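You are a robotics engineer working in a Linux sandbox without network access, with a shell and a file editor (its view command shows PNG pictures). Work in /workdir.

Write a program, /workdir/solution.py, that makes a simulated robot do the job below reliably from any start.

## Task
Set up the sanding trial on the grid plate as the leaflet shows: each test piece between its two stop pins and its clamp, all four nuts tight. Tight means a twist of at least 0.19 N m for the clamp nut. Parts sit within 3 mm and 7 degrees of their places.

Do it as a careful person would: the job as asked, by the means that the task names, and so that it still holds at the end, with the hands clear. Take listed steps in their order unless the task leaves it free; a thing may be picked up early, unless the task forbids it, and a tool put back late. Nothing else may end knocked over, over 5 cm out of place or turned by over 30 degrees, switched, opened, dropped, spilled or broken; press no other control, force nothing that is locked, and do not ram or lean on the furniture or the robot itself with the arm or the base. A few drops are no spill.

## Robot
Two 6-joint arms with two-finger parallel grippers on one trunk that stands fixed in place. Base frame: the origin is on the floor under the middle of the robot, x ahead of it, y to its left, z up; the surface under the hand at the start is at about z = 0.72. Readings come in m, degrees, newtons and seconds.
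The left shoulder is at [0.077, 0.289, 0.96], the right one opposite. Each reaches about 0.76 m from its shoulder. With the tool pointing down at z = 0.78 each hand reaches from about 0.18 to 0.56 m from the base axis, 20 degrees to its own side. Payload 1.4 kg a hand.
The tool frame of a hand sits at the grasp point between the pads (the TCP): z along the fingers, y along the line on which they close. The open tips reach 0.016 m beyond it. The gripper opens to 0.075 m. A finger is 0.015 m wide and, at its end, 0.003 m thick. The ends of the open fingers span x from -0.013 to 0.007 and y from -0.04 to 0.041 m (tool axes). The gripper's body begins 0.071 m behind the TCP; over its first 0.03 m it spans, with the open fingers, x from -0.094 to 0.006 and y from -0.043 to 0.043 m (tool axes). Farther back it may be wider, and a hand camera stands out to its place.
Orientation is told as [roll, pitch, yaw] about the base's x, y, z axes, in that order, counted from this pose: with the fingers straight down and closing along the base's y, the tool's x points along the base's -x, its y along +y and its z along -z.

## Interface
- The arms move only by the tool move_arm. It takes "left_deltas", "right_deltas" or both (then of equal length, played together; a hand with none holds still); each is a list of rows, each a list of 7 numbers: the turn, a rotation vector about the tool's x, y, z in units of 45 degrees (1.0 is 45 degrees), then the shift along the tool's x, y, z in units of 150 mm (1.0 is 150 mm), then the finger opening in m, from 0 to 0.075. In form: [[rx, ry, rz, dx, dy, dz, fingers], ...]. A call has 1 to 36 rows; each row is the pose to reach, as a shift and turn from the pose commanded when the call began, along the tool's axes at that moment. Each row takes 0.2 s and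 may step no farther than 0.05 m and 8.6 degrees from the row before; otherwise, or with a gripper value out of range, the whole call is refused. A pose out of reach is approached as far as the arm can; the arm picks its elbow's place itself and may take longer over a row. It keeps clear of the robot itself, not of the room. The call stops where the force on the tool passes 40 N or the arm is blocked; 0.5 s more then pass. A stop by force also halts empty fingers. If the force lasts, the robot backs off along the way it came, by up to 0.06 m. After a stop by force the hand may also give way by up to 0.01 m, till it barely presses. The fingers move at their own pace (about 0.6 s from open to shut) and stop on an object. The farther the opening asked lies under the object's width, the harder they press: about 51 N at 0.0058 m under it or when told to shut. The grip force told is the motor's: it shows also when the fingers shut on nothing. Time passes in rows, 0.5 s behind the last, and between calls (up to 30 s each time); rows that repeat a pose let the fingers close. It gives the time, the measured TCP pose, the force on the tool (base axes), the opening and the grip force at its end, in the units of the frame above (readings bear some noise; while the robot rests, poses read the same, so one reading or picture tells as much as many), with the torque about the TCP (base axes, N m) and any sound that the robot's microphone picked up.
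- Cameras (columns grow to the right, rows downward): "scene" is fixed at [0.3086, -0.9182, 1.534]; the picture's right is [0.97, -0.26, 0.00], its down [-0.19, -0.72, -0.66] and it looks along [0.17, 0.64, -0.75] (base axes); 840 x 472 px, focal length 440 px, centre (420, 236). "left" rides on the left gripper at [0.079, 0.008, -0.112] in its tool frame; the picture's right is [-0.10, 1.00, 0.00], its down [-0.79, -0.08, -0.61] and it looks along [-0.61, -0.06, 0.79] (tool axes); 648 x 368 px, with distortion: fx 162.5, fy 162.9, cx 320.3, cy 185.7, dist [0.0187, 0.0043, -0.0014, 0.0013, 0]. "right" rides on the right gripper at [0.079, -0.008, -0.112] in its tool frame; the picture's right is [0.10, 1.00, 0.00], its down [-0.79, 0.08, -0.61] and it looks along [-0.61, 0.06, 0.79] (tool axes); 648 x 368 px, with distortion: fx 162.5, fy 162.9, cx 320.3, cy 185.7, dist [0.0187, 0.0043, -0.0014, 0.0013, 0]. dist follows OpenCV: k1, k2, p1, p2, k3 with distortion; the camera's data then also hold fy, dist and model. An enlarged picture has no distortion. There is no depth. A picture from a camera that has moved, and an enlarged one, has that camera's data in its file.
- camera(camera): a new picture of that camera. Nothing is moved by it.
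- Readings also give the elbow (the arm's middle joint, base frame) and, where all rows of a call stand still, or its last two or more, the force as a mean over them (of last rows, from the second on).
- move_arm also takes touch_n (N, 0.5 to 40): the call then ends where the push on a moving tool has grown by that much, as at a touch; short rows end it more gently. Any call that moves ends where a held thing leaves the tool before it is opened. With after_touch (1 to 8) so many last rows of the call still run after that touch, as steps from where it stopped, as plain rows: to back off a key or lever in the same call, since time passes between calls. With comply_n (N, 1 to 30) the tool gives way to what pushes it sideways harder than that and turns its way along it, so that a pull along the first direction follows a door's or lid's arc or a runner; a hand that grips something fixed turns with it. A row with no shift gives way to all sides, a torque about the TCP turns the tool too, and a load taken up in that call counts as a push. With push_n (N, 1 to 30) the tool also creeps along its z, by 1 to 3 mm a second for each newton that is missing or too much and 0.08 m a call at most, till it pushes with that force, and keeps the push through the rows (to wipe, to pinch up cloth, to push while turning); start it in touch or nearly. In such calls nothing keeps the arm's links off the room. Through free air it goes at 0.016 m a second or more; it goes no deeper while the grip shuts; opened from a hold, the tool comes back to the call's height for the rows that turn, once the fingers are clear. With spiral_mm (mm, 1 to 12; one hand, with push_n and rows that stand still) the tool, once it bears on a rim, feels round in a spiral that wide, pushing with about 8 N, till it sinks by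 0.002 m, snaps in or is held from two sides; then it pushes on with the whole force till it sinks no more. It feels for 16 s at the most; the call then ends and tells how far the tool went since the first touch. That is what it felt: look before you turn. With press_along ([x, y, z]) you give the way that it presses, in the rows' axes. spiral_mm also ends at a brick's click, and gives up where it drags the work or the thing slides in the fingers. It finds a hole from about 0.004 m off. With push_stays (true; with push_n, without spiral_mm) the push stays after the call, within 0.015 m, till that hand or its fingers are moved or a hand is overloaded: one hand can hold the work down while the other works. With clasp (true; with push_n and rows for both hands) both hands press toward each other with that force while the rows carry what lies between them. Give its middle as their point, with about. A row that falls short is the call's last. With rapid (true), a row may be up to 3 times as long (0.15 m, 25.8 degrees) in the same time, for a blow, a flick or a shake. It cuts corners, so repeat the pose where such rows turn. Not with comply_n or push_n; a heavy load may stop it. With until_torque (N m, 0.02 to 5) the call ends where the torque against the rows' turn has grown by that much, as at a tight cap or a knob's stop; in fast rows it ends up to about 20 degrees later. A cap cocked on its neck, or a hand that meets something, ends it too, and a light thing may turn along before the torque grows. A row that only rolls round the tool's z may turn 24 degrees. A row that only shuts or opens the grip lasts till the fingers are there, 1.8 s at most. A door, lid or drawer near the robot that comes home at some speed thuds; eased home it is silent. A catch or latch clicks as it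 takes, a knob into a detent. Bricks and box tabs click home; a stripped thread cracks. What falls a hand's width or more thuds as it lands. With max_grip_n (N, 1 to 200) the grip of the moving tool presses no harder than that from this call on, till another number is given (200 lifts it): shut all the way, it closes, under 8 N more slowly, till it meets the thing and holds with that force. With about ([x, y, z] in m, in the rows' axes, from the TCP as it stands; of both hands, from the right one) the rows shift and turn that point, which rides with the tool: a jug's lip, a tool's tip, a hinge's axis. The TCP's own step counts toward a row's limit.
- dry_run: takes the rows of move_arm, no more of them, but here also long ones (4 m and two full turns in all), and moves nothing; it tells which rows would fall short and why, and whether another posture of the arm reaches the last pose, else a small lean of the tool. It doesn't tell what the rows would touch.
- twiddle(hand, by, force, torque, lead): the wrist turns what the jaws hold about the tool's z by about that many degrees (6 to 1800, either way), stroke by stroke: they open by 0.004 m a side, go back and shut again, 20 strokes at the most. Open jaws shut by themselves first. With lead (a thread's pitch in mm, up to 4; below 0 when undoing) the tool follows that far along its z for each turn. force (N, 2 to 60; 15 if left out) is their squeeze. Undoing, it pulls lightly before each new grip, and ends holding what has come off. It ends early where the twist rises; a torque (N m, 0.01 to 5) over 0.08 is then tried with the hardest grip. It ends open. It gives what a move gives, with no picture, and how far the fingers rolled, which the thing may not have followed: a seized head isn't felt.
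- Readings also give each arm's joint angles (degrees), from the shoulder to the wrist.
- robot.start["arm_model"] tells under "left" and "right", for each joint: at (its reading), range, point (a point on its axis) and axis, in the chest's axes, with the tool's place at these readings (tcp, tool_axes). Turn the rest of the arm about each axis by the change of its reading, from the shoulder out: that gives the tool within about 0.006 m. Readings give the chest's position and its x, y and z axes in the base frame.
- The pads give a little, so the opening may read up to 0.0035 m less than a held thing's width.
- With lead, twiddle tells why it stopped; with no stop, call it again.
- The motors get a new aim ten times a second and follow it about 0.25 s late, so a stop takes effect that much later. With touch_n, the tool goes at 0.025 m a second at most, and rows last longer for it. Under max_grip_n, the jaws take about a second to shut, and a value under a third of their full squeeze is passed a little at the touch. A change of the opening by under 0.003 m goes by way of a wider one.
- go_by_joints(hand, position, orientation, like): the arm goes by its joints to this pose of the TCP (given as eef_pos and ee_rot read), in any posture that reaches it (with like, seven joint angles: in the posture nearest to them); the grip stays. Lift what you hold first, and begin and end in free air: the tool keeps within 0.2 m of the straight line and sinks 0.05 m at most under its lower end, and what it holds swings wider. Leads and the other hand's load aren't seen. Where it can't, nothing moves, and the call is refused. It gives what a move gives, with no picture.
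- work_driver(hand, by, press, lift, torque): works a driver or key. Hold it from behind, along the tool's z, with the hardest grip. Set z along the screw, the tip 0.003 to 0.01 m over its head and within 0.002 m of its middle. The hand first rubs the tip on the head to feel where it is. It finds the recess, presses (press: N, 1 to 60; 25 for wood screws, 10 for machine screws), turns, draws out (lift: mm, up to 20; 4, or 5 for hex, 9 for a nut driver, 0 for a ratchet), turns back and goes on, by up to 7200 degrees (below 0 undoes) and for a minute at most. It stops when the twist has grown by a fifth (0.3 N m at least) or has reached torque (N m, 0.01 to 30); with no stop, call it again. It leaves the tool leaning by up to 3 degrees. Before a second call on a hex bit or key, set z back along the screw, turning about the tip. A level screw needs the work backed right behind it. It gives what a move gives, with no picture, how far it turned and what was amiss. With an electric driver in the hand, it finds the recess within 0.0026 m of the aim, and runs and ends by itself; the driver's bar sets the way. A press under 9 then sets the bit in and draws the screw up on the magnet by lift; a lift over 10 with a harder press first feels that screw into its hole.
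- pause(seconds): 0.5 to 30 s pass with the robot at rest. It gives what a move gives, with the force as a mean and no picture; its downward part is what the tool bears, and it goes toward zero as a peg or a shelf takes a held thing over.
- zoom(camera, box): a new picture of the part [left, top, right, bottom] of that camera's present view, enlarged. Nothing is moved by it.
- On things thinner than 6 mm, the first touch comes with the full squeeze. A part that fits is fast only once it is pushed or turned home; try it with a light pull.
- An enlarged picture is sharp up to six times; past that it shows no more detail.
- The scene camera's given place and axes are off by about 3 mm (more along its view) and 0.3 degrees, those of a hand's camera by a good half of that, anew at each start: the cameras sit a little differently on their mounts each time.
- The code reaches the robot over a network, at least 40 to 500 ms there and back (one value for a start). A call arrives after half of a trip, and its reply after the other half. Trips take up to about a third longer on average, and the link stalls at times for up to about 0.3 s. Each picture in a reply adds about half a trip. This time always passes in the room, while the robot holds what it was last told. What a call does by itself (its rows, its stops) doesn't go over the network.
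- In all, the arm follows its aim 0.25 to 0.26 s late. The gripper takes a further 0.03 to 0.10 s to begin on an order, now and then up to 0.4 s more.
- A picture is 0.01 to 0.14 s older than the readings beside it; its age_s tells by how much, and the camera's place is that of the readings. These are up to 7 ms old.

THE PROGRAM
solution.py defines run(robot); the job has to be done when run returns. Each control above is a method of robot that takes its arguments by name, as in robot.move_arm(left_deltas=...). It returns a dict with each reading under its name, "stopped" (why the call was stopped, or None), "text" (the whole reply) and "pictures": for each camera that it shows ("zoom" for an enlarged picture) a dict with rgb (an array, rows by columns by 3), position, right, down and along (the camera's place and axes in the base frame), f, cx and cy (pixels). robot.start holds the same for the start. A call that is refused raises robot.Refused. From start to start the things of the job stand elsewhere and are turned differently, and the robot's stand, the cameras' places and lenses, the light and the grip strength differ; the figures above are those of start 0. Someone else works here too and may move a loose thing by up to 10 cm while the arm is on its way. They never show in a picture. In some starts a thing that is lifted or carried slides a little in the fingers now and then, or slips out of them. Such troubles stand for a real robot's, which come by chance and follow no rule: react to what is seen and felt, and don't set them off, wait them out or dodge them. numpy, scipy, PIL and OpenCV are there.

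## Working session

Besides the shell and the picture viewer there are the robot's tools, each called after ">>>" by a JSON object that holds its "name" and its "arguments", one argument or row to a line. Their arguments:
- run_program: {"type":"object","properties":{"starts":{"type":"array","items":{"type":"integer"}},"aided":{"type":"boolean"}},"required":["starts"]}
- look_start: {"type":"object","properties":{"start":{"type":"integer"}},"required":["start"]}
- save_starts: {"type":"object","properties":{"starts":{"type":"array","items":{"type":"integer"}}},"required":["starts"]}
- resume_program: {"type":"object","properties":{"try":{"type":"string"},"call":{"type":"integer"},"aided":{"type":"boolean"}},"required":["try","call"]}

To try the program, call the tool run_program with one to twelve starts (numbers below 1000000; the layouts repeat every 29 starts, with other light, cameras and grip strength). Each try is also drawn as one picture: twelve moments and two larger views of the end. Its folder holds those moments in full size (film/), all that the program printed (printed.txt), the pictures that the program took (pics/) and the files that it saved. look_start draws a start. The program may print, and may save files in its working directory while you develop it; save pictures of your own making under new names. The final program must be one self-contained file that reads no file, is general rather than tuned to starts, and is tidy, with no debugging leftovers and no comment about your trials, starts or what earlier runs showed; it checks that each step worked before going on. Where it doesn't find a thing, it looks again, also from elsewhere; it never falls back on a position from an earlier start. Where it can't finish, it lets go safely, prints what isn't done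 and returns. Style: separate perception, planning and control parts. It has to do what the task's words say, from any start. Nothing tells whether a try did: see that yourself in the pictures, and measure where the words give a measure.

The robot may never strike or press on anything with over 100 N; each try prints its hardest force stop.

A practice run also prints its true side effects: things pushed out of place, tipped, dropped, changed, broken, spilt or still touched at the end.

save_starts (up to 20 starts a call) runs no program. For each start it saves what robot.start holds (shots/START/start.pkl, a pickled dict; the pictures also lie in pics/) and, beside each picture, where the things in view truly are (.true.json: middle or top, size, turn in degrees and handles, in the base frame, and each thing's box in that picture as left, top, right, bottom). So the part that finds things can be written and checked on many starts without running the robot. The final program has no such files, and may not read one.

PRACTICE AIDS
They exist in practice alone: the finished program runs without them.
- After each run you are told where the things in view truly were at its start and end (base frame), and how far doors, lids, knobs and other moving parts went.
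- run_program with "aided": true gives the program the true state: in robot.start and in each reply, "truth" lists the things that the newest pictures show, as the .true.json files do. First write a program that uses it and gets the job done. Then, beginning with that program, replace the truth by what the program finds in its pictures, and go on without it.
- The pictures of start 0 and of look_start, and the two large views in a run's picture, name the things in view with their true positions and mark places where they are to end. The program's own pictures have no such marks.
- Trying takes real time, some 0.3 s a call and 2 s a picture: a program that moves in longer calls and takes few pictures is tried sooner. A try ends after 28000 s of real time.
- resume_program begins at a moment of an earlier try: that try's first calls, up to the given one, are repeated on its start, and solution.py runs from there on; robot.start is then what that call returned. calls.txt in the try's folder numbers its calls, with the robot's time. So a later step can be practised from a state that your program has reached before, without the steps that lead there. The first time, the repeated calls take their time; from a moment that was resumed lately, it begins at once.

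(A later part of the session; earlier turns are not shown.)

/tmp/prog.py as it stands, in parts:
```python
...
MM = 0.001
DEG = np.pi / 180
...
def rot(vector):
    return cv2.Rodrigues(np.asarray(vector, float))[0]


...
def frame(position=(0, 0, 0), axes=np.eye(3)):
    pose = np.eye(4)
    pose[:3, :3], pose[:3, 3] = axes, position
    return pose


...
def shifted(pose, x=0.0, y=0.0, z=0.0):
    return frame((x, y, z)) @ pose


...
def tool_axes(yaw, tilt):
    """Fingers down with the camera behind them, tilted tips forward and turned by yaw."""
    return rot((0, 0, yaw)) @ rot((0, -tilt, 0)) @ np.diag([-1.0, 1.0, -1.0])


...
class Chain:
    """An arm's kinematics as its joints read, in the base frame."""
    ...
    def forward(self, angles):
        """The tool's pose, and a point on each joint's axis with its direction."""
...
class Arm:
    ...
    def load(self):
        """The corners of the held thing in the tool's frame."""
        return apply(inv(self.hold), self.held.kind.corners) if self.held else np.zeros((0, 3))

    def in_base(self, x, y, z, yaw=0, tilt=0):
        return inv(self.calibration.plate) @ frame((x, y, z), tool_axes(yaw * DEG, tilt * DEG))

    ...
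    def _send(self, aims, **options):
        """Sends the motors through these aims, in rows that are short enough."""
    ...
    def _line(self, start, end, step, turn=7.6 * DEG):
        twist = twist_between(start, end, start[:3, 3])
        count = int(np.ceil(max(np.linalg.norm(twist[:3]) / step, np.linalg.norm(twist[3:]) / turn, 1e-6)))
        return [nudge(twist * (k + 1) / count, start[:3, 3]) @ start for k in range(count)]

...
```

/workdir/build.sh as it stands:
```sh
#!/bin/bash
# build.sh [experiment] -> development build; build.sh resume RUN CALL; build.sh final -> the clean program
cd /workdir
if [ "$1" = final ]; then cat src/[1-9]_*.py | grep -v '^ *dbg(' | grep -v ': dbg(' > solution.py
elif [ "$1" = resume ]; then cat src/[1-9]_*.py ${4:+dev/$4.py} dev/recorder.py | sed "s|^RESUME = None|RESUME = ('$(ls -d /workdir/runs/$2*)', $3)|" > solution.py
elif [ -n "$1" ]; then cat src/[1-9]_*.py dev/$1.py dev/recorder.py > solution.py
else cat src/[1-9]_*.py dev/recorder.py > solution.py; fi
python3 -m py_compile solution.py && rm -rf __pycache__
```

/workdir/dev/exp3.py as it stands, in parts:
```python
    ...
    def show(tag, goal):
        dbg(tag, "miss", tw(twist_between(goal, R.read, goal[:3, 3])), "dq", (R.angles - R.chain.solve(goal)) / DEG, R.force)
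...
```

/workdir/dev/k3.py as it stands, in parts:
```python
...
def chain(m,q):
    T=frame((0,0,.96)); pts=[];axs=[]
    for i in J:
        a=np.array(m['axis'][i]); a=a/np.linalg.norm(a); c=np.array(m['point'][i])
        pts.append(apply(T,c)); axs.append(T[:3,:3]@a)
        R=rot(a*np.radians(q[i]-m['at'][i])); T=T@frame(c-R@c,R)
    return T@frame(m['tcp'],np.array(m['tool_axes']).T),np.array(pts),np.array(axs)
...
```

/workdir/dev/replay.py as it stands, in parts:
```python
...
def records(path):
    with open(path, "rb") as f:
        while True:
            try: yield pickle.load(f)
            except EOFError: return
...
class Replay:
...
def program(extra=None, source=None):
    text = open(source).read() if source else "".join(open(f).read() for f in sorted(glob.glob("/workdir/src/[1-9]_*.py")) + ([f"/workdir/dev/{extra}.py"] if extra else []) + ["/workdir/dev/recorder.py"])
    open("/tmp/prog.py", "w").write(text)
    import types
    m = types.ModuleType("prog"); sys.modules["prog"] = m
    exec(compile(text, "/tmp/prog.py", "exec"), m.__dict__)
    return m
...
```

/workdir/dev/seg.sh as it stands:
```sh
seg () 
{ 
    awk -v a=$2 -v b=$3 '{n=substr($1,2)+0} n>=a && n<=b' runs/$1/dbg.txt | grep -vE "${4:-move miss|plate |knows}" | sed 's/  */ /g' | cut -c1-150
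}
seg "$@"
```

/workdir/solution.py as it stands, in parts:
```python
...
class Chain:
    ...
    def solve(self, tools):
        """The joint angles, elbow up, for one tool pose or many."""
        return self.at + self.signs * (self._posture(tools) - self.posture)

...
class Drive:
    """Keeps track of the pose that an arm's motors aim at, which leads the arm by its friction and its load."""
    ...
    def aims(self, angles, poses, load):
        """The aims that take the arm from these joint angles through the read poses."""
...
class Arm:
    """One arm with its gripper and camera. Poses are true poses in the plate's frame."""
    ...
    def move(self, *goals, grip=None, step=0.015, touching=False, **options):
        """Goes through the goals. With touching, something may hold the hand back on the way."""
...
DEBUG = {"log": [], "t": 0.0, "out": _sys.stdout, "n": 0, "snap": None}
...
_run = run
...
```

View /workdir/pics/a.png

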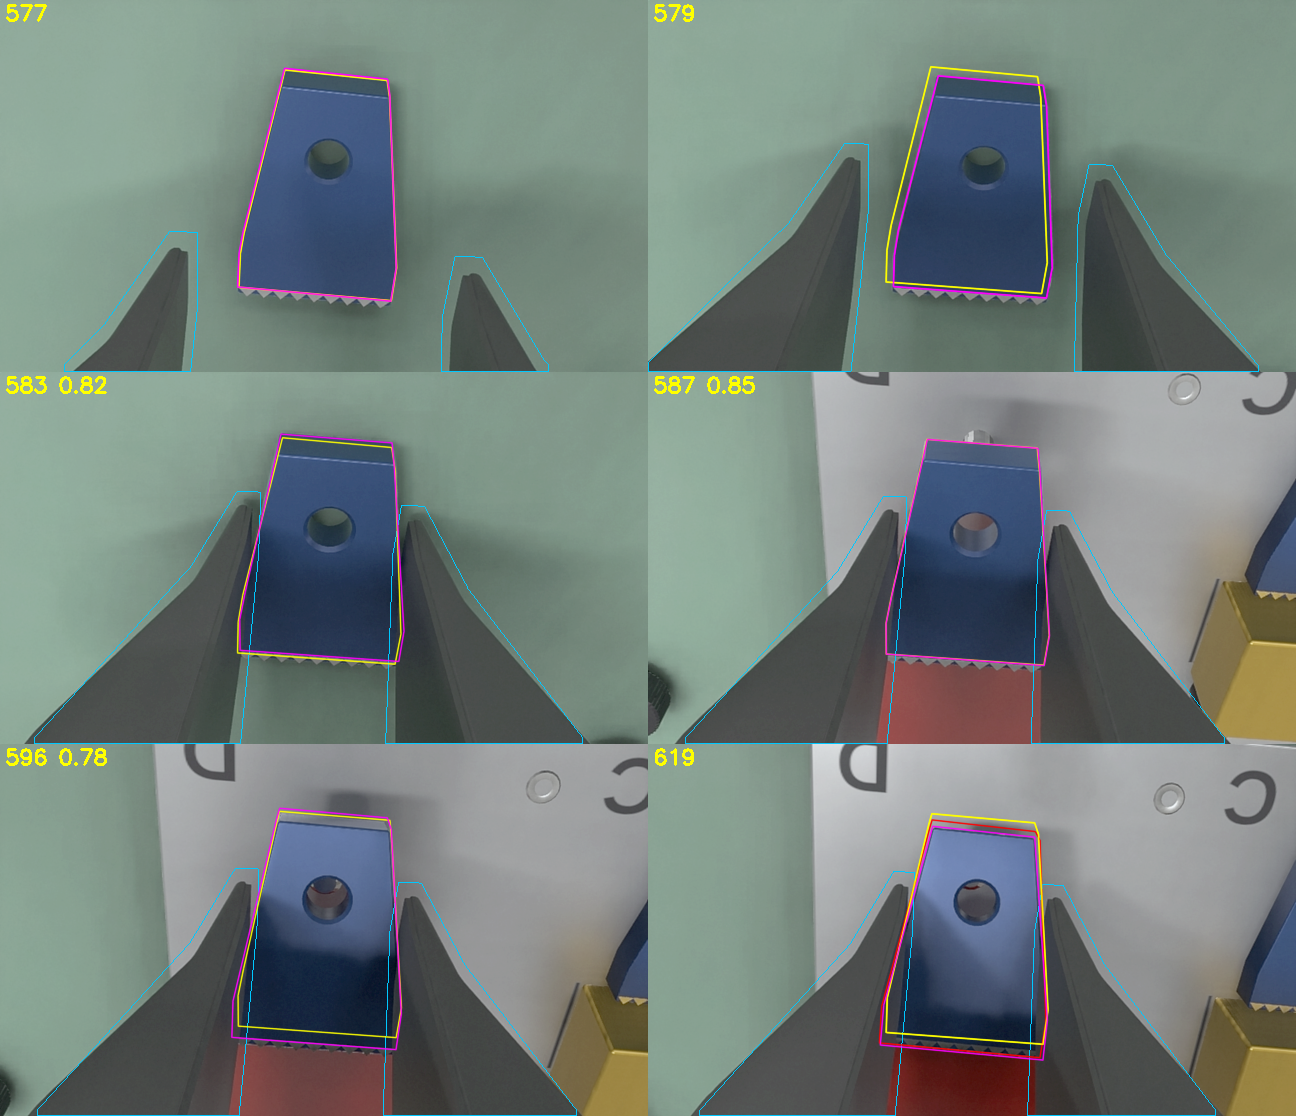

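View /workdir/pics/show.png

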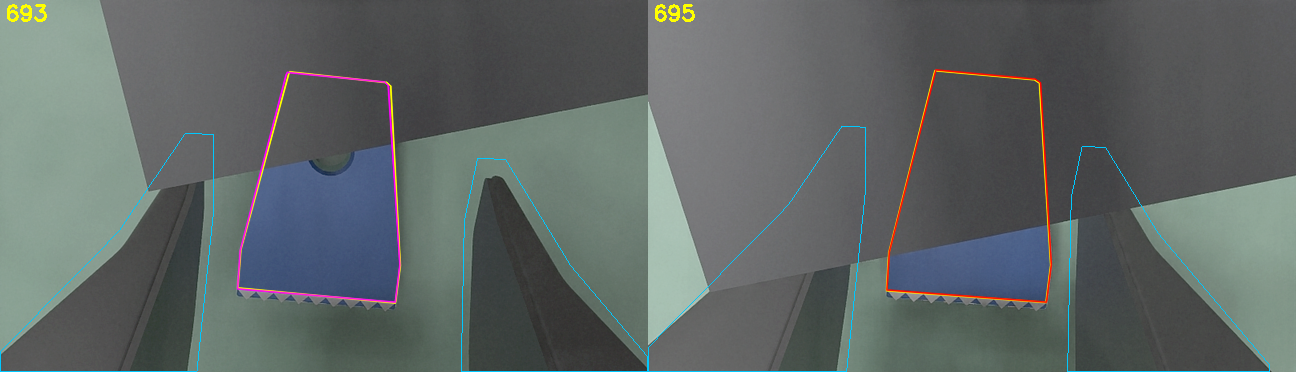

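```bash
cd /workdir && dev/seg.sh 029_start5 425 454 'plate|knows|spot|settle' | tail -22; dev/seg.sh 029_start5 548 568 'plate|knows|spot|settle' | tail -14;  dev/seg.sh 029_start3 335 358 'plate|knows|spot|settle' | tail -14; dev/seg.sh 029_start5 222 240 'plate|knows|miss '; grep -h "leg " runs/029_start5/dbg.txt | sed 's/  */ /g' | tail -22 | cut -c1-120
```

```text
#435 595s line up 3 [-0.9 0.03 -2.13 0.09 0.14 0.03] [-3.3 3.1 -3.5]
#436 598s move miss [ 1.77 -3.64 7.31 -0.86 0.17 -0.02] way 7 [ 3.5 -4.3 -1.9]
#438 598s hold [-0.05 0.13 -0.16 -0.48 -0.12 -0.26] 0.4
#438 598s hold2 [ 0.25 0.12 -0.08 -0.44 -0.89 -0.24] 0.4
#438 598s laid [-0.82 3.8 -5.12 0.81 -0.21 -0.01] [ 3.5 -4.3 -1.9]
#439 601s move miss [-1.82 1.15 -2.14 0.42 0.5 -0.09] way 15 [-0.8 -0.4 -5.8]
#440 602s move miss [ 2.38 -2.28 4.56 -0.26 -0.42 0.23] way 8 [ 3.2 -2.3 -5. ]
#441 602s line up 7 [ -1.74 2.95 -11.25 0.25 0.38 -0.12] [ 3.2 -2.3 -5. ]
#442 604s move miss [ 0.96 -0.74 -1.44 -0.56 -0.38 -0.23] way 9 [ 0.9 -2.4 -3.8]
#443 604s line up 3 [-0.53 1.51 -1.77 0.58 0.37 0.3 ] [ 0.9 -2.4 -3.8]
#444 606s move miss [ 0.25 -0.8 1.68 -0.36 -0.1 -0.06] way 2 [ 1. -1.2 -3.8]
#445 606s line up 0 [-0.35 1.04 -1.75 0.38 0.12 0.07] [ 1. -1.2 -3.8]
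#446 609s move miss [-0.16 -1.32 6.31 -0.37 -0.1 0.04] way 7 [-3.9 3.2 -1.2]
#448 609s hold [ 0.47 0.18 0.11 -0.71 -0.09 -0.26] 0.3
#448 609s hold2 [ 0.64 0.13 -0.38 -0.55 0.3 -0.06] 0.28
#448 609s laid [ 1.55 0.77 -4.62 0.39 0.12 -0.01] [-3.9 3.2 -1.2]
#449 612s move miss [ 0.87 -1.36 8.21 -0.2 -0.12 0.07] way 8 [ 5.8 -5.3 -3.5]
#449 612s sink -3 [-0.42 -2.09 5.25 -0.59 -0.24 0.1 ] [ 5.8 -5.3 -3.5]
#452 617s move miss [-0.08 1.5 -1.7 0.43 0.4 0.14] way 30 [-0.3 -1.6 -2. ]
#454 617s measured brass test piece [-2.9 -1.89 -0.52 -0.21 0.01 -2.1 ] 0.82
#454 617s !! the brass test piece does not sit well
#454 617s STEP brass test piece C
#555 763s move miss [ 2.57 0.18 1.89 0.05 -0.66 0.02] way 6 [-0.1 -0.9 0.4]
#556 763s line up 3 [-3.34 -0.5 -5.03 -0.08 0.74 -0.04] [-0.1 -0.9 0.4]
#557 765s move miss [-2.6 -1.25 -2.55 0.04 0.55 -0.06] way 6 [ 6.8 0.1 -3.2]
#558 765s line up 0 [ 3.33 -0.06 2.91 -0.05 -0.65 -0.09] [ 6.8 0.1 -3.2]
#559 767s move miss [-0.77 1.74 -0.03 -0.17 0.26 0.22] way 4 [ 0.5 -1.3 -2.2]
#560 767s line up -0.7 [ 0.92 -0.53 0.63 0.16 -0.27 -0.08] [ 0.5 -1.3 -2.2]
#561 769s move miss [ 0.33 0.41 1.59 -0.1 -0.26 -0.08] way 5 [-1.2 -0.2 -0.3]
#563 769s hold [-0.02 -0.01 -0.03 0.03 0.05 -0. ] 0.99
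#563 769s laid [-0.26 -0.11 0.26 0.11 0.24 0.04] [-1.2 -0.2 -0.3]
#566 775s move miss [ 1.38 -0.06 0.87 -0.01 0.21 0.04] way 34 [ 2. 0.7 -2.7]
#568 775s measured lacquered test piece [-2.47 -0.46 -0.31 0.01 -0.06 -0.06] 0.83
#568 775s !! the lacquered test piece does not sit well
#568 775s STEP lacquered test piece D
#568 775s leg right final cost 0.0 tilts [0, 0] yaws 0 0 width 50
#345 471s move miss [ 0.36 -1.27 -0.31 0.03 0.01 -0.21] way 16 [-1.8 -1.7 -1.8]
#346 471s line up 7 [-0.24 1.21 -6.6 0.02 0. 0.19] [-1.8 -1.7 -1.8]
#347 473s move miss [ 1.83 0.72 1.71 0.26 -0.52 0.06] way 5 [-0.9 -0.7 -0.8]
#348 473s line up 3 [-2.47 0.04 -4.61 -0.2 0.5 -0.03] [-0.9 -0.7 -0.8]
#349 475s move miss [ 0.14 0.47 0.51 0.12 -0.21 0.21] way 5 [-1.2 -0.9 -0.2]
#350 475s line up 0 [-0.02 -1.01 -0.24 -0.16 0.18 -0.26] [-1.2 -0.9 -0.2]
#351 478s move miss [-0.16 0.17 2.38 0.27 -0.2 0.12] way 7 [-0.5 -0.7 1.6]
#353 478s hold [-0.13 -0.03 -0.13 0.15 -0.15 -0.09] 0.8
#353 478s laid [ 0.16 -0.23 -0.69 -0.09 0.37 -0.2 ] [-0.5 -0.7 1.6]
#356 484s move miss [ 1.55 0.23 0.48 -0.18 0.12 0.08] way 31 [ 0.5 0.2 -0.9]
#358 484s measured beech test piece [-2.14 -0.81 0.05 0. 0.02 0.27] 0.91
#358 484s !! the beech test piece does not sit well
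#358 484s STEP beech test piece A
#358 484s leg right final cost 0.2 tilts [10, 10] yaws 0 0 width 50
#226 324s spot [ 1.35 -0.74 -0.01 0.03 -0. -0. ] 0.91 z 5.2
#228 326s spot [ 0.14 -0.54 -0.08 0. 0. -0. ] 0.91 z 5.1
#229 329s settle [ 5.45 -0.76 4.78 -0.35 -1.15 -0.18] [ 9. -2.2 0.2]
#230 330s settle [-2.6 1.62 -3.51 0.3 0.62 0.31] [-3.4 1. -0.2]
#231 332s settle [ 2.99 -2.38 3.44 -0.05 -0.82 -0.15] [-4.4 1.2 0.3]
#232 333s settle [ -7.37 2.67 -12.94 0.14 1.8 -0.1 ] [-4.7 1.5 0.6]
#233 333s spot [-0.85 0.45 0.23 0.03 0. -0. ] 0.84 z 5.3
#234 335s closed 0.0 [ 7.3 -0.9 0.3]
#235 337s !! the stop pin was missed by the fingers
#235 337s STEP stop pin D
#240 345s leg right final cost 0.7 tilts [20, 20] yaws 1 0 width 13
#135 202s leg right final cost 0.5 tilts [20, 20] yaws -14 45 width 13
#165 242s leg right final cost 0.4 tilts [20, 20] yaws -14 15 width 13
#193 279s leg right final cost 0.5 tilts [20, 20] yaws -14 45 width 13
#221 318s leg right final cost 0.7 tilts [20, 20] yaws -14 0 width 13
#240 345s leg right final cost 0.7 tilts [20, 20] yaws 1 0 width 13
#270 384s leg right final cost 1.0 tilts [30, 30] yaws -14 0 width 13
#311 434s leg right final cost 0.2 tilts [10, 10] yaws 9 0 width 50
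#352 484s leg right final cost 1.7 tilts [35, 35] yaws 90 0 width 50
#384 534s leg left final cost 4.8 tilts [40, 40] yaws -56 -90 width 36
#455 626s leg right final cost 0.0 tilts [0, 0] yaws -2 0 width 50
#484 664s leg left [-40. 280. -16. 0. 0. 60.] cost 3.8 tilts [0, 0] yaws -66 -30 width 68
#506 700s leg right final cost 0.5 tilts [20, 20] yaws 60 0 width 50
#568 775s leg right final cost 0.0 tilts [0, 0] yaws 0 0 width 50
#598 810s leg right final cost 0.2 tilts [0, 0] yaws 9 0 width 31
#625 847s leg right final cost 0.0 tilts [0, 0] yaws -33 0 width 31
#651 885s leg right final cost 0.0 tilts [0, 0] yaws 1 0 width 31
#703 958s leg right final cost 0.0 tilts [0, 0] yaws -2 0 width 31
#729 989s leg right final cost 0.1 tilts [0, 0] yaws 24 0 width 31
#757 1026s leg right final cost 0.0 tilts [0, 0] yaws -45 45 width 25
#882 1298s leg right final cost 0.0 tilts [0, 0] yaws -30 30 width 25
#1004 1572s leg right final cost 0.0 tilts [0, 0] yaws 0 15 width 25
#1123 1837s leg right final cost 0.1 tilts [0, 0] yaws 30 0 width 25
```

```bash
cd /workdir && cat > dev/moves.py <<'EOF'
"""Collects every move of a recorded try: joint targets, results and sides."""
import sys; sys.path.insert(0,'/workdir/dev')
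from replay import *
import io, contextlib
for folder in sys.argv[1:]:
    folder = glob.glob("/workdir/runs/" + folder)[0]
    m = program(source=folder + "/solution.py"); m.DEBUG["out"] = open("/tmp/show.txt", "w")
    rows = []; send = m.Arm._send; move = m.Arm.move; state = {}
    def move2(self, *g, touching=False, **k):
        state.update(touching=touching, inmove=True, sides=self.drive.sides.copy())
        try: return move(self, *g, touching=touching, **k)
        finally: state["inmove"] = False
    aims0 = m.Drive.aims
    def aims2(self, angles, poses, load):
        state["target"] = self.chain.solve(poses[-1]); return aims0(self, angles, poses, load)
    def send2(self, aims, **k):
        before, aim0, read0 = self.angles.copy(), self.chain.solve(self.drive.aim), self.read.copy()
        try: send(self, aims, **k)
        finally:
            rows.append(dict(n=m.DEBUG["n"], side=self.side, before=before, after=self.angles.copy(), aim0=aim0, aim=self.chain.solve(aims[-1]), target=state.get("target"),
                 inmove=state.get("inmove"), touching=state.get("touching"), s0=state.get("sides"), s1=self.drive.sides.copy(), load=self.calibration.load,
                 torques=self.chain.torques(self.angles, self.calibration.load), read0=read0, read=self.read.copy(), grip=self.grip, force=self.force, rows=len(aims), stopped=m.DEBUG["last"]["stopped"]))
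    m.Arm._send, m.Arm.move, m.Drive.aims = send2, move2, aims2
    with contextlib.redirect_stdout(io.StringIO()):
        try: m._run(Replay(folder, m.DEBUG))
        except End as e: print(e, file=sys.stderr)
    pickle.dump(rows, open("/workdir/dev/mv_" + os.path.basename(folder) + ".pkl", "wb")); print(folder, len(rows))
EOF
(python3 dev/moves.py 029_start5 029_start6 029_start13 &  python3 dev/moves.py 029_start3 029_start14; wait)
```

```text
/workdir/runs/029_start3 747
/workdir/runs/029_start14 754
/workdir/runs/029_start5 738
/workdir/runs/029_start6 350
/workdir/runs/029_start13 397
```

```bash
cd /workdir && cat > dev/mv1.py <<'EOF'
import pickle, glob, numpy as np
np.set_printoptions(precision=2, suppress=True, linewidth=200)
D = np.pi/180
for f in sorted(glob.glob('/workdir/dev/mv_*.pkl')):
    R = pickle.load(open(f,'rb'))
    for side in ('right','left'):
        rows = [r for r in R if r['side']==side and r['inmove'] and not r['touching'] and not r['stopped']]
        rows = [r for r in rows if np.linalg.norm((r['read']-r['read0'])[:3,3])<0.06]
        if len(rows)<15: continue
        d = np.array([r['after']-r['target'] for r in rows])/D
        ds = np.array([r['s1']-r['s0'] for r in rows])
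        step = np.array([r['target']-r['before'] for r in rows])/D
        out=[]
        for j in range(6):
            rev = np.abs(ds[:,j])>1.5; same=(np.abs(ds[:,j])<0.1)&(np.abs(step[:,j])>0.1)
            out.append((np.median(d[rev,j]*np.sign(ds[rev,j])) if rev.any() else np.nan, 1.48*np.median(np.abs(d[rev,j])), np.median(d[same,j]*np.sign(step[same,j])), 1.48*np.median(np.abs(d[same,j]))))
        o=np.array(out).T
        print(f[-12:-4], side, len(rows), 'rev bias',o[0],'sd',o[1],'| same bias',o[2],'sd',o[3])
R = pickle.load(open('/workdir/dev/mv_029_start5.pkl','rb'))
for r in R:
    if 227<=r['n']<=232 or 561<=r['n']<=566: print(r['n'], 'q',r['after']/D,'\n    want', (r['target']-r['before'])/D, 'aimstep', (r['aim']-r['aim0'])/D, 'got', (r['after']-r['before'])/D, 'xyz', (r['read']-r['read0'])[:3,3]*1e3)
R = pickle.load(open('/workdir/dev/mv_029_start3.pkl','rb'))
for r in R:
    if 351<=r['n']<=356: print(r['n'], 'q',r['after']/D,'\n    want', (r['target']-r['before'])/D, 'aimstep', (r['aim']-r['aim0'])/D, 'got', (r['after']-r['before'])/D, 'xyz', (r['read']-r['read0'])[:3,3]*1e3)
EOF
python3 dev/mv1.py
```

```text
_start13 right 172 rev bias [ 0.03  0.01  0.3  -0.    0.14  0.08] sd [0.12 0.27 0.47 0.21 0.27 0.21] | same bias [ 0.05  0.07  0.03 -0.05  0.1   0.03] sd [0.09 0.21 0.23 0.26 0.16 0.16]
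_start13 left 62 rev bias [ 0.03  0.18  0.46  0.04 -0.08  0.06] sd [0.12 0.28 0.68 0.29 0.19 0.12] | same bias [0.1  0.06 0.06 0.04 0.11 0.08] sd [0.18 0.19 0.23 0.32 0.24 0.17]
_start14 right 374 rev bias [ 0.07  0.    0.25 -0.05  0.09  0.15] sd [0.14 0.22 0.5  0.38 0.23 0.25] | same bias [ 0.04  0.02  0.01 -0.04 -0.09  0.12] sd [0.14 0.2  0.3  0.32 0.24 0.25]
9_start3 right 380 rev bias [0.03 0.02 0.43 0.06 0.06 0.21] sd [0.12 0.29 0.7  0.39 0.21 0.36] | same bias [ 0.02  0.03 -0.01 -0.02  0.1   0.07] sd [0.12 0.28 0.23 0.32 0.21 0.12]
9_start5 right 321 rev bias [ 0.08 -0.02  0.29  0.   -0.02  0.13] sd [0.12 0.2  0.65 0.42 0.19 0.21] | same bias [0.04 0.05 0.09 0.   0.04 0.04] sd [0.11 0.2  0.36 0.32 0.17 0.19]
9_start5 left 32 rev bias [0.06 0.15 0.24 0.17 0.08 0.16] sd [0.1  0.27 0.35 0.52 0.15 0.23] | same bias [ 0.02  0.12 -0.04  0.31  0.22  0.3 ] sd [0.03 0.23 0.67 0.69 0.33 0.45]
9_start6 right 212 rev bias [ 0.08 -0.    0.25  0.13  0.03  0.13] sd [0.18 0.31 0.51 0.44 0.1  0.23] | same bias [ 0.01 -0.05  0.04  0.   -0.06  0.  ] sd [0.11 0.24 0.26 0.34 0.16 0.19]
227 q [-16.59  73.6   31.62  51.57  88.97   0.16] 
    want [-0.02  1.22 -0.28 -1.65  0.01 -0.23] aimstep [-0.02  1.22 -0.28 -2.17  0.01 -0.54] got [-0.05  1.2  -0.91 -2.28  0.02 -0.23] xyz [ 9.3 -3.5 -4.8]
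229 q [-16.72  74.57  35.34  49.39  88.85  -0.14] 
    want [-0.04  0.92  2.89 -2.52 -0.03 -0.06] aimstep [-0.04  0.92  3.6  -2.52 -0.07 -0.13] got [-0.13  0.97  3.72 -2.18 -0.12 -0.31] xyz [-10.5   1.9 -27. ]
230 q [-16.4   74.41  34.04  48.95  89.14   0.34] 
    want [ 0.24 -0.03 -0.87 -0.32  0.1   0.27] aimstep [ 0.58 -0.2  -1.58 -0.32  0.14  0.62] got [ 0.32 -0.16 -1.3  -0.44  0.29  0.48] xyz [8.8 0.2 8.7]
231 q [-16.16  74.62  34.98  49.29  89.14   0.1 ] 
    want [ 0.04  0.12  0.47  0.11 -0.2  -0.23] aimstep [ 0.04  0.28  1.12  0.22 -0.47 -0.53] got [ 0.24  0.21  0.94  0.35 -0.   -0.24] xyz [-5.6  4.  -7.3]
232 q [-16.79  74.24  32.42  49.64  88.49  -0.02] 
    want [-0.47 -0.12 -0.44 -0.26 -0.2   0.01] aimstep [-0.81 -0.81 -1.06 -0.37 -0.48  0.02] got [-0.63 -0.39 -2.56  0.35 -0.65 -0.12] xyz [ 9.6 -7.6 17. ]
561 q [  0.41  33.35 115.04   9.57  89.83   3.04] 
    want [-0.39  0.89 -0.14 -1.   -0.19 -0.03] aimstep [-0.55  1.74 -0.35 -0.85 -0.37 -0.05] got [-0.27  0.56  0.02 -1.09 -0.03  0.11] xyz [ 2.5 -1.7 -2.8]
564 q [  0.45  33.37 114.95  10.03  89.79   3.  ] 
    want [0. 0. 0. 0. 0. 0.] aimstep [ 0.28 -0.49  0.42  0.46  0.16  0.11] got [ 0.05  0.02 -0.08  0.46 -0.04 -0.04] xyz [-1.4  0.4 -0.2]
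565 q [  0.48  33.32 115.09   9.65  89.81   3.01] 
    want [-0.05 -0.02  0.08 -0.46  0.04  0.04] aimstep [0. 0. 0. 0. 0. 0.] got [ 0.02 -0.05  0.13 -0.39  0.02  0.01] xyz [0.8 0.1 0.1]
566 q [  0.44  28.72 112.53  17.    89.79   2.98] 
    want [-0.03 -4.85 -1.85  6.69 -0.01  0.02] aimstep [-0.02 -5.27 -2.11  7.02 -0.04  0.02] got [-0.04 -4.6  -2.56  7.36 -0.02 -0.03] xyz [ 1.7 -0.2 34.5]
351 q [29.23 60.67 61.57 47.75 94.94 31.57] 
    want [-0.41  1.02 -0.72 -0.04  0.07  0.08] aimstep [-0.72  0.9  -0.62 -0.23  0.15  0.11] got [-0.43  0.42 -0.11 -0.37 -0.09 -0.03] xyz [ 2.4 -2.6 -3. ]
354 q [29.34 60.76 61.51 48.29 94.92 31.54] 
    want [0. 0. 0. 0. 0. 0.] aimstep [ 0.15 -0.74  1.17 -0.05  0.07 -0.17] got [ 0.11  0.1  -0.06  0.54 -0.02 -0.03] xyz [-2.5 -0.3 -0.6]
355 q [29.28 60.65 61.48 48.22 94.94 31.55] 
    want [-0.11 -0.1   0.06 -0.54  0.02  0.03] aimstep [0. 0. 0. 0. 0. 0.] got [-0.07 -0.11 -0.04 -0.07  0.03  0.01] xyz [ 1.1 -0.1  1.1]
356 q [29.19 58.76 57.77 53.99 95.03 31.38] 
    want [-0.06 -2.54 -2.34  4.87  0.01 -0.05] aimstep [-0.15 -3.11 -2.76  5.58  0.03 -0.13] got [-0.09 -1.89 -3.71  5.77  0.09 -0.17] xyz [ 1.8 -0.3 31.2]
```

```bash
cd /workdir && dev/seg.sh 029_start5 384 436 'plate|knows|miss' | cut -c1-120; python3 dev/show.py 029_start5 402 407 438 454
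```

```text
#384 534s leg left final cost 4.8 tilts [40, 40] yaws -56 -90 width 36
#389 540s spot [ 0.7 -1.62 -1.53 -0.1 -0.06 0.12] 0.82 z -17.6
#391 543s spot [ 0.43 -0.58 0.02 -0.03 -0.01 -0. ] 0.98 z -17.6
#392 545s settle [ 1.98 -0.69 1.88 0. -0.55 0.02] [ 8.1 -1.8 -2.7]
#393 547s settle [ 0.06 -0.46 2.11 0.07 -0.07 -0.37] [ 2.5 0.2 -1.5]
#394 548s settle [-1.14 0.45 -1.27 -0.03 0.1 0.19] [ 0.1 -0.5 -0.6]
#395 549s settle [-1.84 0.45 -2.05 0.03 0.39 0.18] [ 2. -0.5 0.5]
#396 549s spot [ 0.52 0.36 0.26 0.02 0.07 -0.04] 0.99 z -17.4
#397 551s closed 0.0358 [-1.9 0. 0. ]
#398 551s hold [-0.05 -0.07 0.12 -0.02 0.01 0.05] 1.0
#399 555s lifted 0.0358 [ 0.1 -0.6 -5.3]
#402 559s hold [-0.11 0.02 0.05 -0.16 -0. -0.02] 0.9
#405 564s line up 7 [ -2.43 2.04 -10.96 0.8 0.32 0.15] [-2.4 2.9 -2.5]
#407 566s line up 3 [ 1.96 -2.3 2.77 -0.67 -0.02 -0.13] [ 1.3 -0.8 -3.4]
#409 568s line up 0 [ 0.36 1.66 -0.76 0.34 -0.23 0.3 ] [-5.3 5.8 -2.4]
#411 570s line up -0.7 [-0.41 -1.31 -0.47 -0.15 -0.06 -0.16] [ 7.6 -7.4 -5.6]
#413 572s line up 7 [ -1.07 1.45 -13.29 0.23 0.3 -0.07] [ 0. -1.7 -5.4]
#415 574s line up 3 [ 1.35 -1.02 3.45 -0.23 -0.07 0. ] [-14.4 16.1 -1.8]
#417 576s line up 0 [ 0.73 -0.23 0.86 -0.23 -0.37 0.06] [-3.3 2.8 -2.8]
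#420 578s hold [-0.27 0.01 0.14 0.34 -0.15 -0.58] 0.49
#420 578s hold2 [-1.4 -0.11 -2.39 0.87 6.35 0.63] 0.87
#420 578s laid [-0.39 -2.48 -2.21 -6.36 -0.55 0.95] [-4.6 3.2 -1.5]
#423 582s line up 7 [-0.59 1.57 -7.33 0.3 0.04 0.14] [ 14. -14.5 -8.3]
#425 584s line up 3 [-2.01 0.64 -6.17 0.24 0.16 -0.02] [ 0.7 -0.7 -2.8]
#427 586s line up 0 [-0.65 0.06 -1.19 0.21 0.18 -0.18] [-2.1 2.6 -1.6]
#430 589s hold [-0.05 0.12 -0.18 -0.45 -0.09 -0.19] 0.41
#430 589s hold2 [ 1.94 0.26 1.06 -0.75 -6.28 -0.5 ] 0.42
#430 589s laid [-0.79 4.22 -5.23 0.65 0.26 0.11] [ 8.1 -7.8 -3.3]
#433 593s line up 7 [ 0.04 0.31 -6.53 -0.2 0.11 -0.15] [ 0.1 0.6 -2.8]
#435 595s line up 3 [-0.9 0.03 -2.13 0.09 0.14 0.03] [-3.3 3.1 -3.5]
```

View /workdir/pics/show.png

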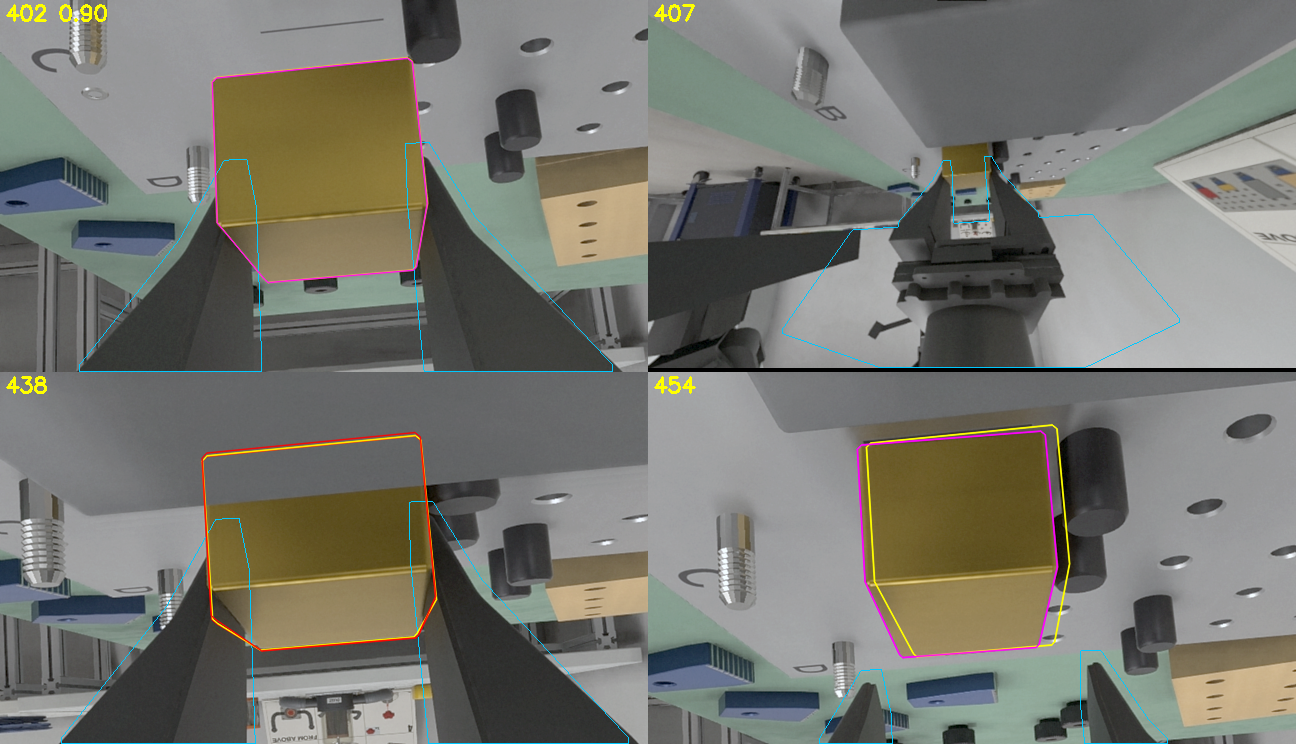

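```bash
cd /workdir && cat > dev/cmd.py <<'EOF'
"""Dead-reckons the commanded pose of recorded tries, in joint space."""
import sys; sys.path.insert(0,'/workdir/dev')
from replay import *
m = program()
from prog import *
def pose_of(r, side): return frame(r[side + "_eef_pos"], Rotation.from_euler("xyz", r[side + "_ee_rot"], degrees=True).as_matrix() @ tool_axes(0, 0))
for name in sys.argv[1:]:
    folder = glob.glob("/workdir/runs/" + name)[0]
    mv = {r['n']: r for r in pickle.load(open("/workdir/dev/mv_" + os.path.basename(folder) + ".pkl", "rb"))}
    it = records(folder + "/calls.pkl"); start = next(it)
    chains = {s: Chain(start["arm_model"][s], frame(start["chest position"], np.array(start["chest axes"]).T)) for s in ("left", "right")}
    cmd = {s: pose_of(start, s) for s in chains}; q = {s: chains[s].solve(cmd[s]) for s in chains}; out = []; t = 0
    for n, (call, kw, r) in enumerate(it, 1):
        if call != "move_arm" or isinstance(r, str): continue
        s = "left" if "left_deltas" in kw else "right"; rows = np.array(kw[s + "_deltas"])
        poses = np.array([cmd[s]] + [cmd[s] @ frame(row[3:6] * 0.15, rot(row[:3] * 45 * DEG)) for row in rows])
        cs = chains[s].solve(poses); read = pose_of(r, s); after = chains[s].solve(read)
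        info = mv.get(n, {})
        out.append(dict(n=n, side=s, cs=cs, before=q[s], after=after, stopped=r["stopped"], touching=info.get("touching", True), inmove=info.get("inmove"), load=info.get("load", 0), torques=info.get("torques"), t=r["time_s"], target=info.get("target"), joints=np.array(r[s + "_joint angles"]), xyz=read[:3, 3]))
        q[s] = after; cmd[s] = read if r["stopped"] else poses[-1]
    pickle.dump(out, open("/workdir/dev/cm_" + os.path.basename(folder) + ".pkl", "wb"))
EOF
python3 dev/cmd.py 029_start5 029_start3 029_start14 029_start6 029_start13; cat > dev/cm1.py <<'EOF'
import pickle, glob, numpy as np, sys
np.set_printoptions(precision=2, suppress=True, linewidth=200)
D = np.pi/180
R = pickle.load(open('/workdir/dev/cm_029_start5.pkl','rb'))
for r in R:
    if 224<=r['n']<=232 or 386<=r['n']<=418 or 548<=r['n']<=561: print(r['n'], r['side'][0], 'T' if r['touching'] else ' ', len(r['cs'])-1, 'cmdstep', (r['cs'][-1]-r['cs'][0])[:4]/D, 'got', (r['after']-r['before'])[:4]/D, ' e=c-q', (r['cs'][-1]-r['after'])/D)
EOF
python3 dev/cm1.py
```

```text
224 r   11 cmdstep [-27.23  40.54 -73.88  31.66] got [-27.09  40.15 -74.01  31.9 ]  e=c-q [-0.1  -0.15 -0.04 -0.25  0.35  0.23]
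227 r   2 cmdstep [-0.02  1.26 -0.35 -2.13] got [-0.05  1.2  -0.91 -2.28]  e=c-q [-0.07 -0.09  0.52 -0.1   0.34 -0.08]
229 r   5 cmdstep [-0.04  0.85  3.74 -2.6 ] got [-0.13  0.97  3.72 -2.18]  e=c-q [ 0.02 -0.22  0.55 -0.51  0.4   0.09]
230 r   3 cmdstep [ 0.58 -0.2  -1.56 -0.33] got [ 0.32 -0.16 -1.3  -0.44]  e=c-q [ 0.28 -0.26  0.3  -0.4   0.26  0.22]
231 r   2 cmdstep [0.04 0.29 1.12 0.22] got [0.24 0.21 0.94 0.35]  e=c-q [ 0.07 -0.19  0.47 -0.52 -0.21 -0.07]
232 r   3 cmdstep [-0.81 -0.84 -0.99 -0.4 ] got [-0.63 -0.39 -2.56  0.35]  e=c-q [-0.11 -0.64  2.04 -1.27 -0.06  0.08]
387 l   20 cmdstep [ 60.61  45.14 -45.24 -30.06] got [ 60.66  44.15 -44.44 -30.1 ]  e=c-q [ 0.03  0.67 -0.69  0.04 -0.53 -0.51]
390 l   3 cmdstep [-0.52  1.66  2.78 -3.37] got [-0.33  1.87  1.84 -2.89]  e=c-q [-0.16  0.46  0.25 -0.44 -0.3  -0.1 ]
392 l   6 cmdstep [ 0.47  2.97  0.56 -3.88] got [ 0.08  3.05  0.61 -3.61]  e=c-q [ 0.23  0.37  0.19 -0.71  0.08  0.34]
393 l   2 cmdstep [ 0.16 -1.09  0.07 -0.4 ] got [ 0.19 -0.02  0.3  -0.96]  e=c-q [ 0.19 -0.7  -0.04 -0.15  0.14 -0.04]
394 l   2 cmdstep [ 0.06 -0.32 -0.51  0.84] got [ 0.08  0.03 -0.92  1.  ]  e=c-q [ 0.17 -1.05  0.37 -0.31  0.08 -0.24]
395 l   2 cmdstep [-0.2  -0.09  0.71 -0.77] got [-0.09 -0.17  0.28 -0.41]  e=c-q [ 0.07 -0.96  0.81 -0.67  0.17  0.19]
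397 l   2 cmdstep [-0.  0.  0.  0.] got [ 0.   -0.41  0.83 -0.58]  e=c-q [ 0.07 -0.55 -0.02 -0.09  0.16  0.11]
399 l   13 cmdstep [-0.07 -8.03 -3.43  6.03] got [-0.09 -5.77 -2.82  8.38]  e=c-q [ 0.09 -2.81 -0.63 -2.44 -0.99 -0.02]
400 l   14 cmdstep [ 39.21  14.46 -26.23   9.95] got [ 39.22  13.15 -25.66   9.78]  e=c-q [ 0.08 -1.5  -1.21 -2.27 -0.86 -0.08]
403 l   2 cmdstep [ 0.02 -2.2   5.7  -4.68] got [ 0.04 -1.1   5.45 -4.3 ]  e=c-q [ 0.07 -2.6  -0.96 -2.66 -1.47 -0.06]
404 l   4 cmdstep [-0.79  3.84 -2.51 -0.71] got [-0.69  2.3  -1.96 -1.1 ]  e=c-q [-0.04 -1.06 -1.5  -2.27 -1.13 -0.2 ]
406 l   3 cmdstep [ 0.78  0.57  0.75 -0.05] got [ 0.58  0.5   1.45 -0.7 ]  e=c-q [ 0.16 -0.98 -2.19 -1.62 -1.    0.01]
408 l   2 cmdstep [-0.7   0.53 -1.83  0.66] got [-0.42  0.97 -2.38  0.86]  e=c-q [-0.12 -1.43 -1.65 -1.82 -1.09  0.13]
410 l   2 cmdstep [ 0.12 -1.61  1.38 -0.63] got [-0.1  -0.74  1.21 -0.39]  e=c-q [ 0.11 -2.29 -1.48 -2.06 -0.82  0.15]
412 l   3 cmdstep [ 0.41 -0.37 -1.63  1.62] got [ 0.35 -0.68 -1.31  1.56]  e=c-q [ 0.17 -1.98 -1.8  -2.   -1.05  0.  ]
414 l   3 cmdstep [-0.26  2.15  1.67 -1.64] got [-0.    0.89  2.04 -2.09]  e=c-q [-0.1  -0.72 -2.17 -1.54 -1.37 -0.08]
416 l   2 cmdstep [-0.31  0.28 -2.11  1.29] got [-0.28  0.9  -2.57  1.77]  e=c-q [-0.14 -1.34 -1.71 -2.02 -1.39 -0.05]
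418 l T 4 cmdstep [-0.18  0.67  0.46 -1.15] got [-0.27  1.02 -1.36  0.16]  e=c-q [-0.05 -1.69  0.1  -3.34 -1.13 -0.26]
549 r   2 cmdstep [ 0.14  0.42  0.12 -0.59] got [-0.21  0.46  0.19 -0.49]  e=c-q [ 0.31  0.21  0.13 -0.94  0.13  0.56]
551 r   2 cmdstep [ 0.17  0.08 -0.22 -0.15] got [ 0.46  0.11  0.04 -0.53]  e=c-q [ 0.02  0.18 -0.14 -0.56  0.15  0.36]
553 r   3 cmdstep [-0.72 -2.03 -0.78  2.21] got [-0.84 -1.24 -0.67  1.89]  e=c-q [ 0.15 -0.6  -0.26 -0.24  0.18  0.14]
555 r   2 cmdstep [ 0.8   1.42  0.65 -1.35] got [ 0.59  0.35  0.32 -1.26]  e=c-q [ 0.36  0.47  0.08 -0.33  0.38  0.13]
557 r   2 cmdstep [-0.19  0.67  0.35 -0.17] got [-0.27  0.98  0.33 -0.01]  e=c-q [ 0.43  0.15  0.1  -0.49  0.56  0.23]
559 r   2 cmdstep [ 0.14 -1.05 -0.37 -0.29] got [ 0.38 -0.18 -0.27  0.07]  e=c-q [ 0.2  -0.71  0.   -0.85  0.4   0.32]
561 r T 4 cmdstep [-0.55  1.74 -0.35 -0.85] got [-0.27  0.56  0.02 -1.09]  e=c-q [-0.08  0.47 -0.37 -0.62  0.06  0.16]
```

```bash
cd /workdir && cat > dev/exp11.py <<'EOF'

def run(robot):
    arm = Arm(robot, "right"); rng = np.random.default_rng(1); out = []
    for p, spot in enumerate([(0.33, -0.39, 0.80, 0, 0), (0.60, -0.48, 0.82, -14, 20), (0.45, -0.15, 0.82, 20, 0)]):
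        arm.move(arm.in_base(*spot))
        home = arm.drive.aim.copy()
        for mode in ("fast", "slow", "crawl", "dither1", "dither2"):
            for k in range(16):
                goal = shifted(home, *rng.uniform(-4, 4, 3) * MM)
                start = arm.drive.aim; c0, c1 = arm.chain.solve(start), arm.chain.solve(goal); q0 = arm.angles
                aims = arm._line(start, goal, {"fast": 6, "slow": 1.5, "crawl": 0.6}.get(mode, 6) * MM)
                F = Drive.FRICTION + Drive.FRICTION_PER_TORQUE * np.abs(arm.chain.torques(c1, 0))
                if mode == "dither1":
                    aims += [arm.chain.forward(c1 + a * (-1) ** i * F * np.sign(c1 - c0))[0] for i, a in enumerate(np.linspace(2.2, 0.4, 10))]
                if mode == "dither2":
                    aims += [arm.chain.forward(c1 + a * (-1) ** i * F * np.sign(c1 - c0))[0] for i, a in enumerate(np.linspace(1.6, 0.4, 7)) for _ in range(2)]
                arm._send(aims + [goal, goal][:1 + mode.startswith("d")])
                out.append((p, mode, c0, c1, q0, arm.angles, (arm.read - goal)[:3, 3]))
    _pickle.dump(out, open("exp.pkl", "wb"))
EOF
./build.sh exp11
```

```text
(no output)
```

>>> {"name": "run_program", "arguments": {
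  "starts": [5]
}}

```text
start 5: the program ran to its end; ended at 226 s after 81 calls; force stops 0; side effects: none; picture: runs/030_start5/film.png
truly, at the start (base frame, m): beech test piece middle [0.387, 0.082, 0.734], turned -81.0 degrees; stop pin middle [0.551, -0.391, 0.743], turned -74.0 degrees; stop pin middle [0.562, -0.429, 0.743], turned -74.0 degrees; side clamp middle [0.303, -0.345, 0.725], turned -81.0 degrees; primed test piece middle [0.39, 0.228, 0.734], turned -180.0 degrees; stop pin middle [0.573, -0.467, 0.743], turned -74.0 degrees; stop pin middle [0.584, -0.506, 0.743], turned -74.0 degrees; side clamp middle [0.311, -0.427, 0.725], turned -123.0 degrees; brass test piece middle [0.629, 0.15, 0.734], turned 123.0 degrees; stop pin middle [0.59, -0.38, 0.743], turned -74.0 degrees; stop pin middle [0.6, -0.418, 0.743], turned -74.0 degrees; side clamp middle [0.416, -0.432, 0.725], turned -89.0 degrees; lacquered test piece middle [0.528, 0.227, 0.734], turned -66.0 degrees; stop pin middle [0.611, -0.457, 0.743], turned -74.0 degrees; stop pin middle [0.622, -0.495, 0.743], turned -74.0 degrees; side clamp middle [0.349, -0.504, 0.725], turned -66.0 degrees
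truly, at the end (base frame, m): beech test piece middle [0.387, 0.082, 0.734], turned -81.0 degrees; stop pin middle [0.551, -0.391, 0.743], turned -74.0 degrees; stop pin middle [0.562, -0.429, 0.743], turned -74.0 degrees; side clamp middle [0.303, -0.345, 0.725], turned -81.0 degrees; primed test piece middle [0.39, 0.228, 0.734], turned -180.0 degrees; stop pin middle [0.573, -0.467, 0.743], turned -74.0 degrees; stop pin middle [0.584, -0.506, 0.743], turned -74.0 degrees; side clamp middle [0.311, -0.427, 0.725], turned -123.0 degrees; brass test piece middle [0.629, 0.15, 0.734], turned 123.0 degrees; stop pin middle [0.59, -0.38, 0.743], turned -74.0 degrees; stop pin middle [0.6, -0.418, 0.743], turned -74.0 degrees; side clamp middle [0.416, -0.432, 0.725], turned -89.0 degrees; lacquered test piece middle [0.528, 0.227, 0.734], turned -66.0 degrees; stop pin middle [0.611, -0.457, 0.743], turned -74.0 degrees; stop pin middle [0.622, -0.495, 0.743], turned -74.0 degrees; side clamp middle [0.349, -0.504, 0.725], turned -66.0 degrees
CRASH Trouble('the right hand cannot reach [ 0.6  -0.48  0.82]')
```

```bash
cd /workdir && sed -i 's/(0.60, -0.48, 0.82, -14, 20)/(0.57, -0.48, 0.81, -14, 20)/' dev/exp11.py && ./build.sh exp11
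```

```text
(no output)
```

>>> {"name": "run_program", "arguments": {
  "starts": [5]
}}

```text
start 5: the program ran to its end; ended at 686 s after 243 calls; force stops 0; side effects: none; picture: runs/031_start5/film.png
truly, at the start (base frame, m): beech test piece middle [0.387, 0.082, 0.734], turned -81.0 degrees; stop pin middle [0.551, -0.391, 0.743], turned -74.0 degrees; stop pin middle [0.562, -0.429, 0.743], turned -74.0 degrees; side clamp middle [0.303, -0.345, 0.725], turned -81.0 degrees; primed test piece middle [0.39, 0.228, 0.734], turned -180.0 degrees; stop pin middle [0.573, -0.467, 0.743], turned -74.0 degrees; stop pin middle [0.584, -0.506, 0.743], turned -74.0 degrees; side clamp middle [0.311, -0.427, 0.725], turned -123.0 degrees; brass test piece middle [0.629, 0.15, 0.734], turned 123.0 degrees; stop pin middle [0.59, -0.38, 0.743], turned -74.0 degrees; stop pin middle [0.6, -0.418, 0.743], turned -74.0 degrees; side clamp middle [0.416, -0.432, 0.725], turned -89.0 degrees; lacquered test piece middle [0.528, 0.227, 0.734], turned -66.0 degrees; stop pin middle [0.611, -0.457, 0.743], turned -74.0 degrees; stop pin middle [0.622, -0.495, 0.743], turned -74.0 degrees; side clamp middle [0.349, -0.504, 0.725], turned -66.0 degrees
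truly, at the end (base frame, m): beech test piece middle [0.387, 0.082, 0.734], turned -81.0 degrees; stop pin middle [0.551, -0.391, 0.743], turned -74.0 degrees; stop pin middle [0.562, -0.429, 0.743], turned -74.0 degrees; side clamp middle [0.303, -0.345, 0.725], turned -81.0 degrees; primed test piece middle [0.39, 0.228, 0.734], turned -180.0 degrees; stop pin middle [0.573, -0.467, 0.743], turned -74.0 degrees; stop pin middle [0.584, -0.506, 0.743], turned -74.0 degrees; side clamp middle [0.311, -0.427, 0.725], turned -123.0 degrees; brass test piece middle [0.629, 0.15, 0.734], turned 123.0 degrees; stop pin middle [0.59, -0.38, 0.743], turned -74.0 degrees; stop pin middle [0.6, -0.418, 0.743], turned -74.0 degrees; side clamp middle [0.416, -0.432, 0.725], turned -89.0 degrees; lacquered test piece middle [0.528, 0.227, 0.734], turned -66.0 degrees; stop pin middle [0.611, -0.457, 0.743], turned -74.0 degrees; stop pin middle [0.622, -0.495, 0.743], turned -74.0 degrees; side clamp middle [0.349, -0.504, 0.725], turned -66.0 degrees
```

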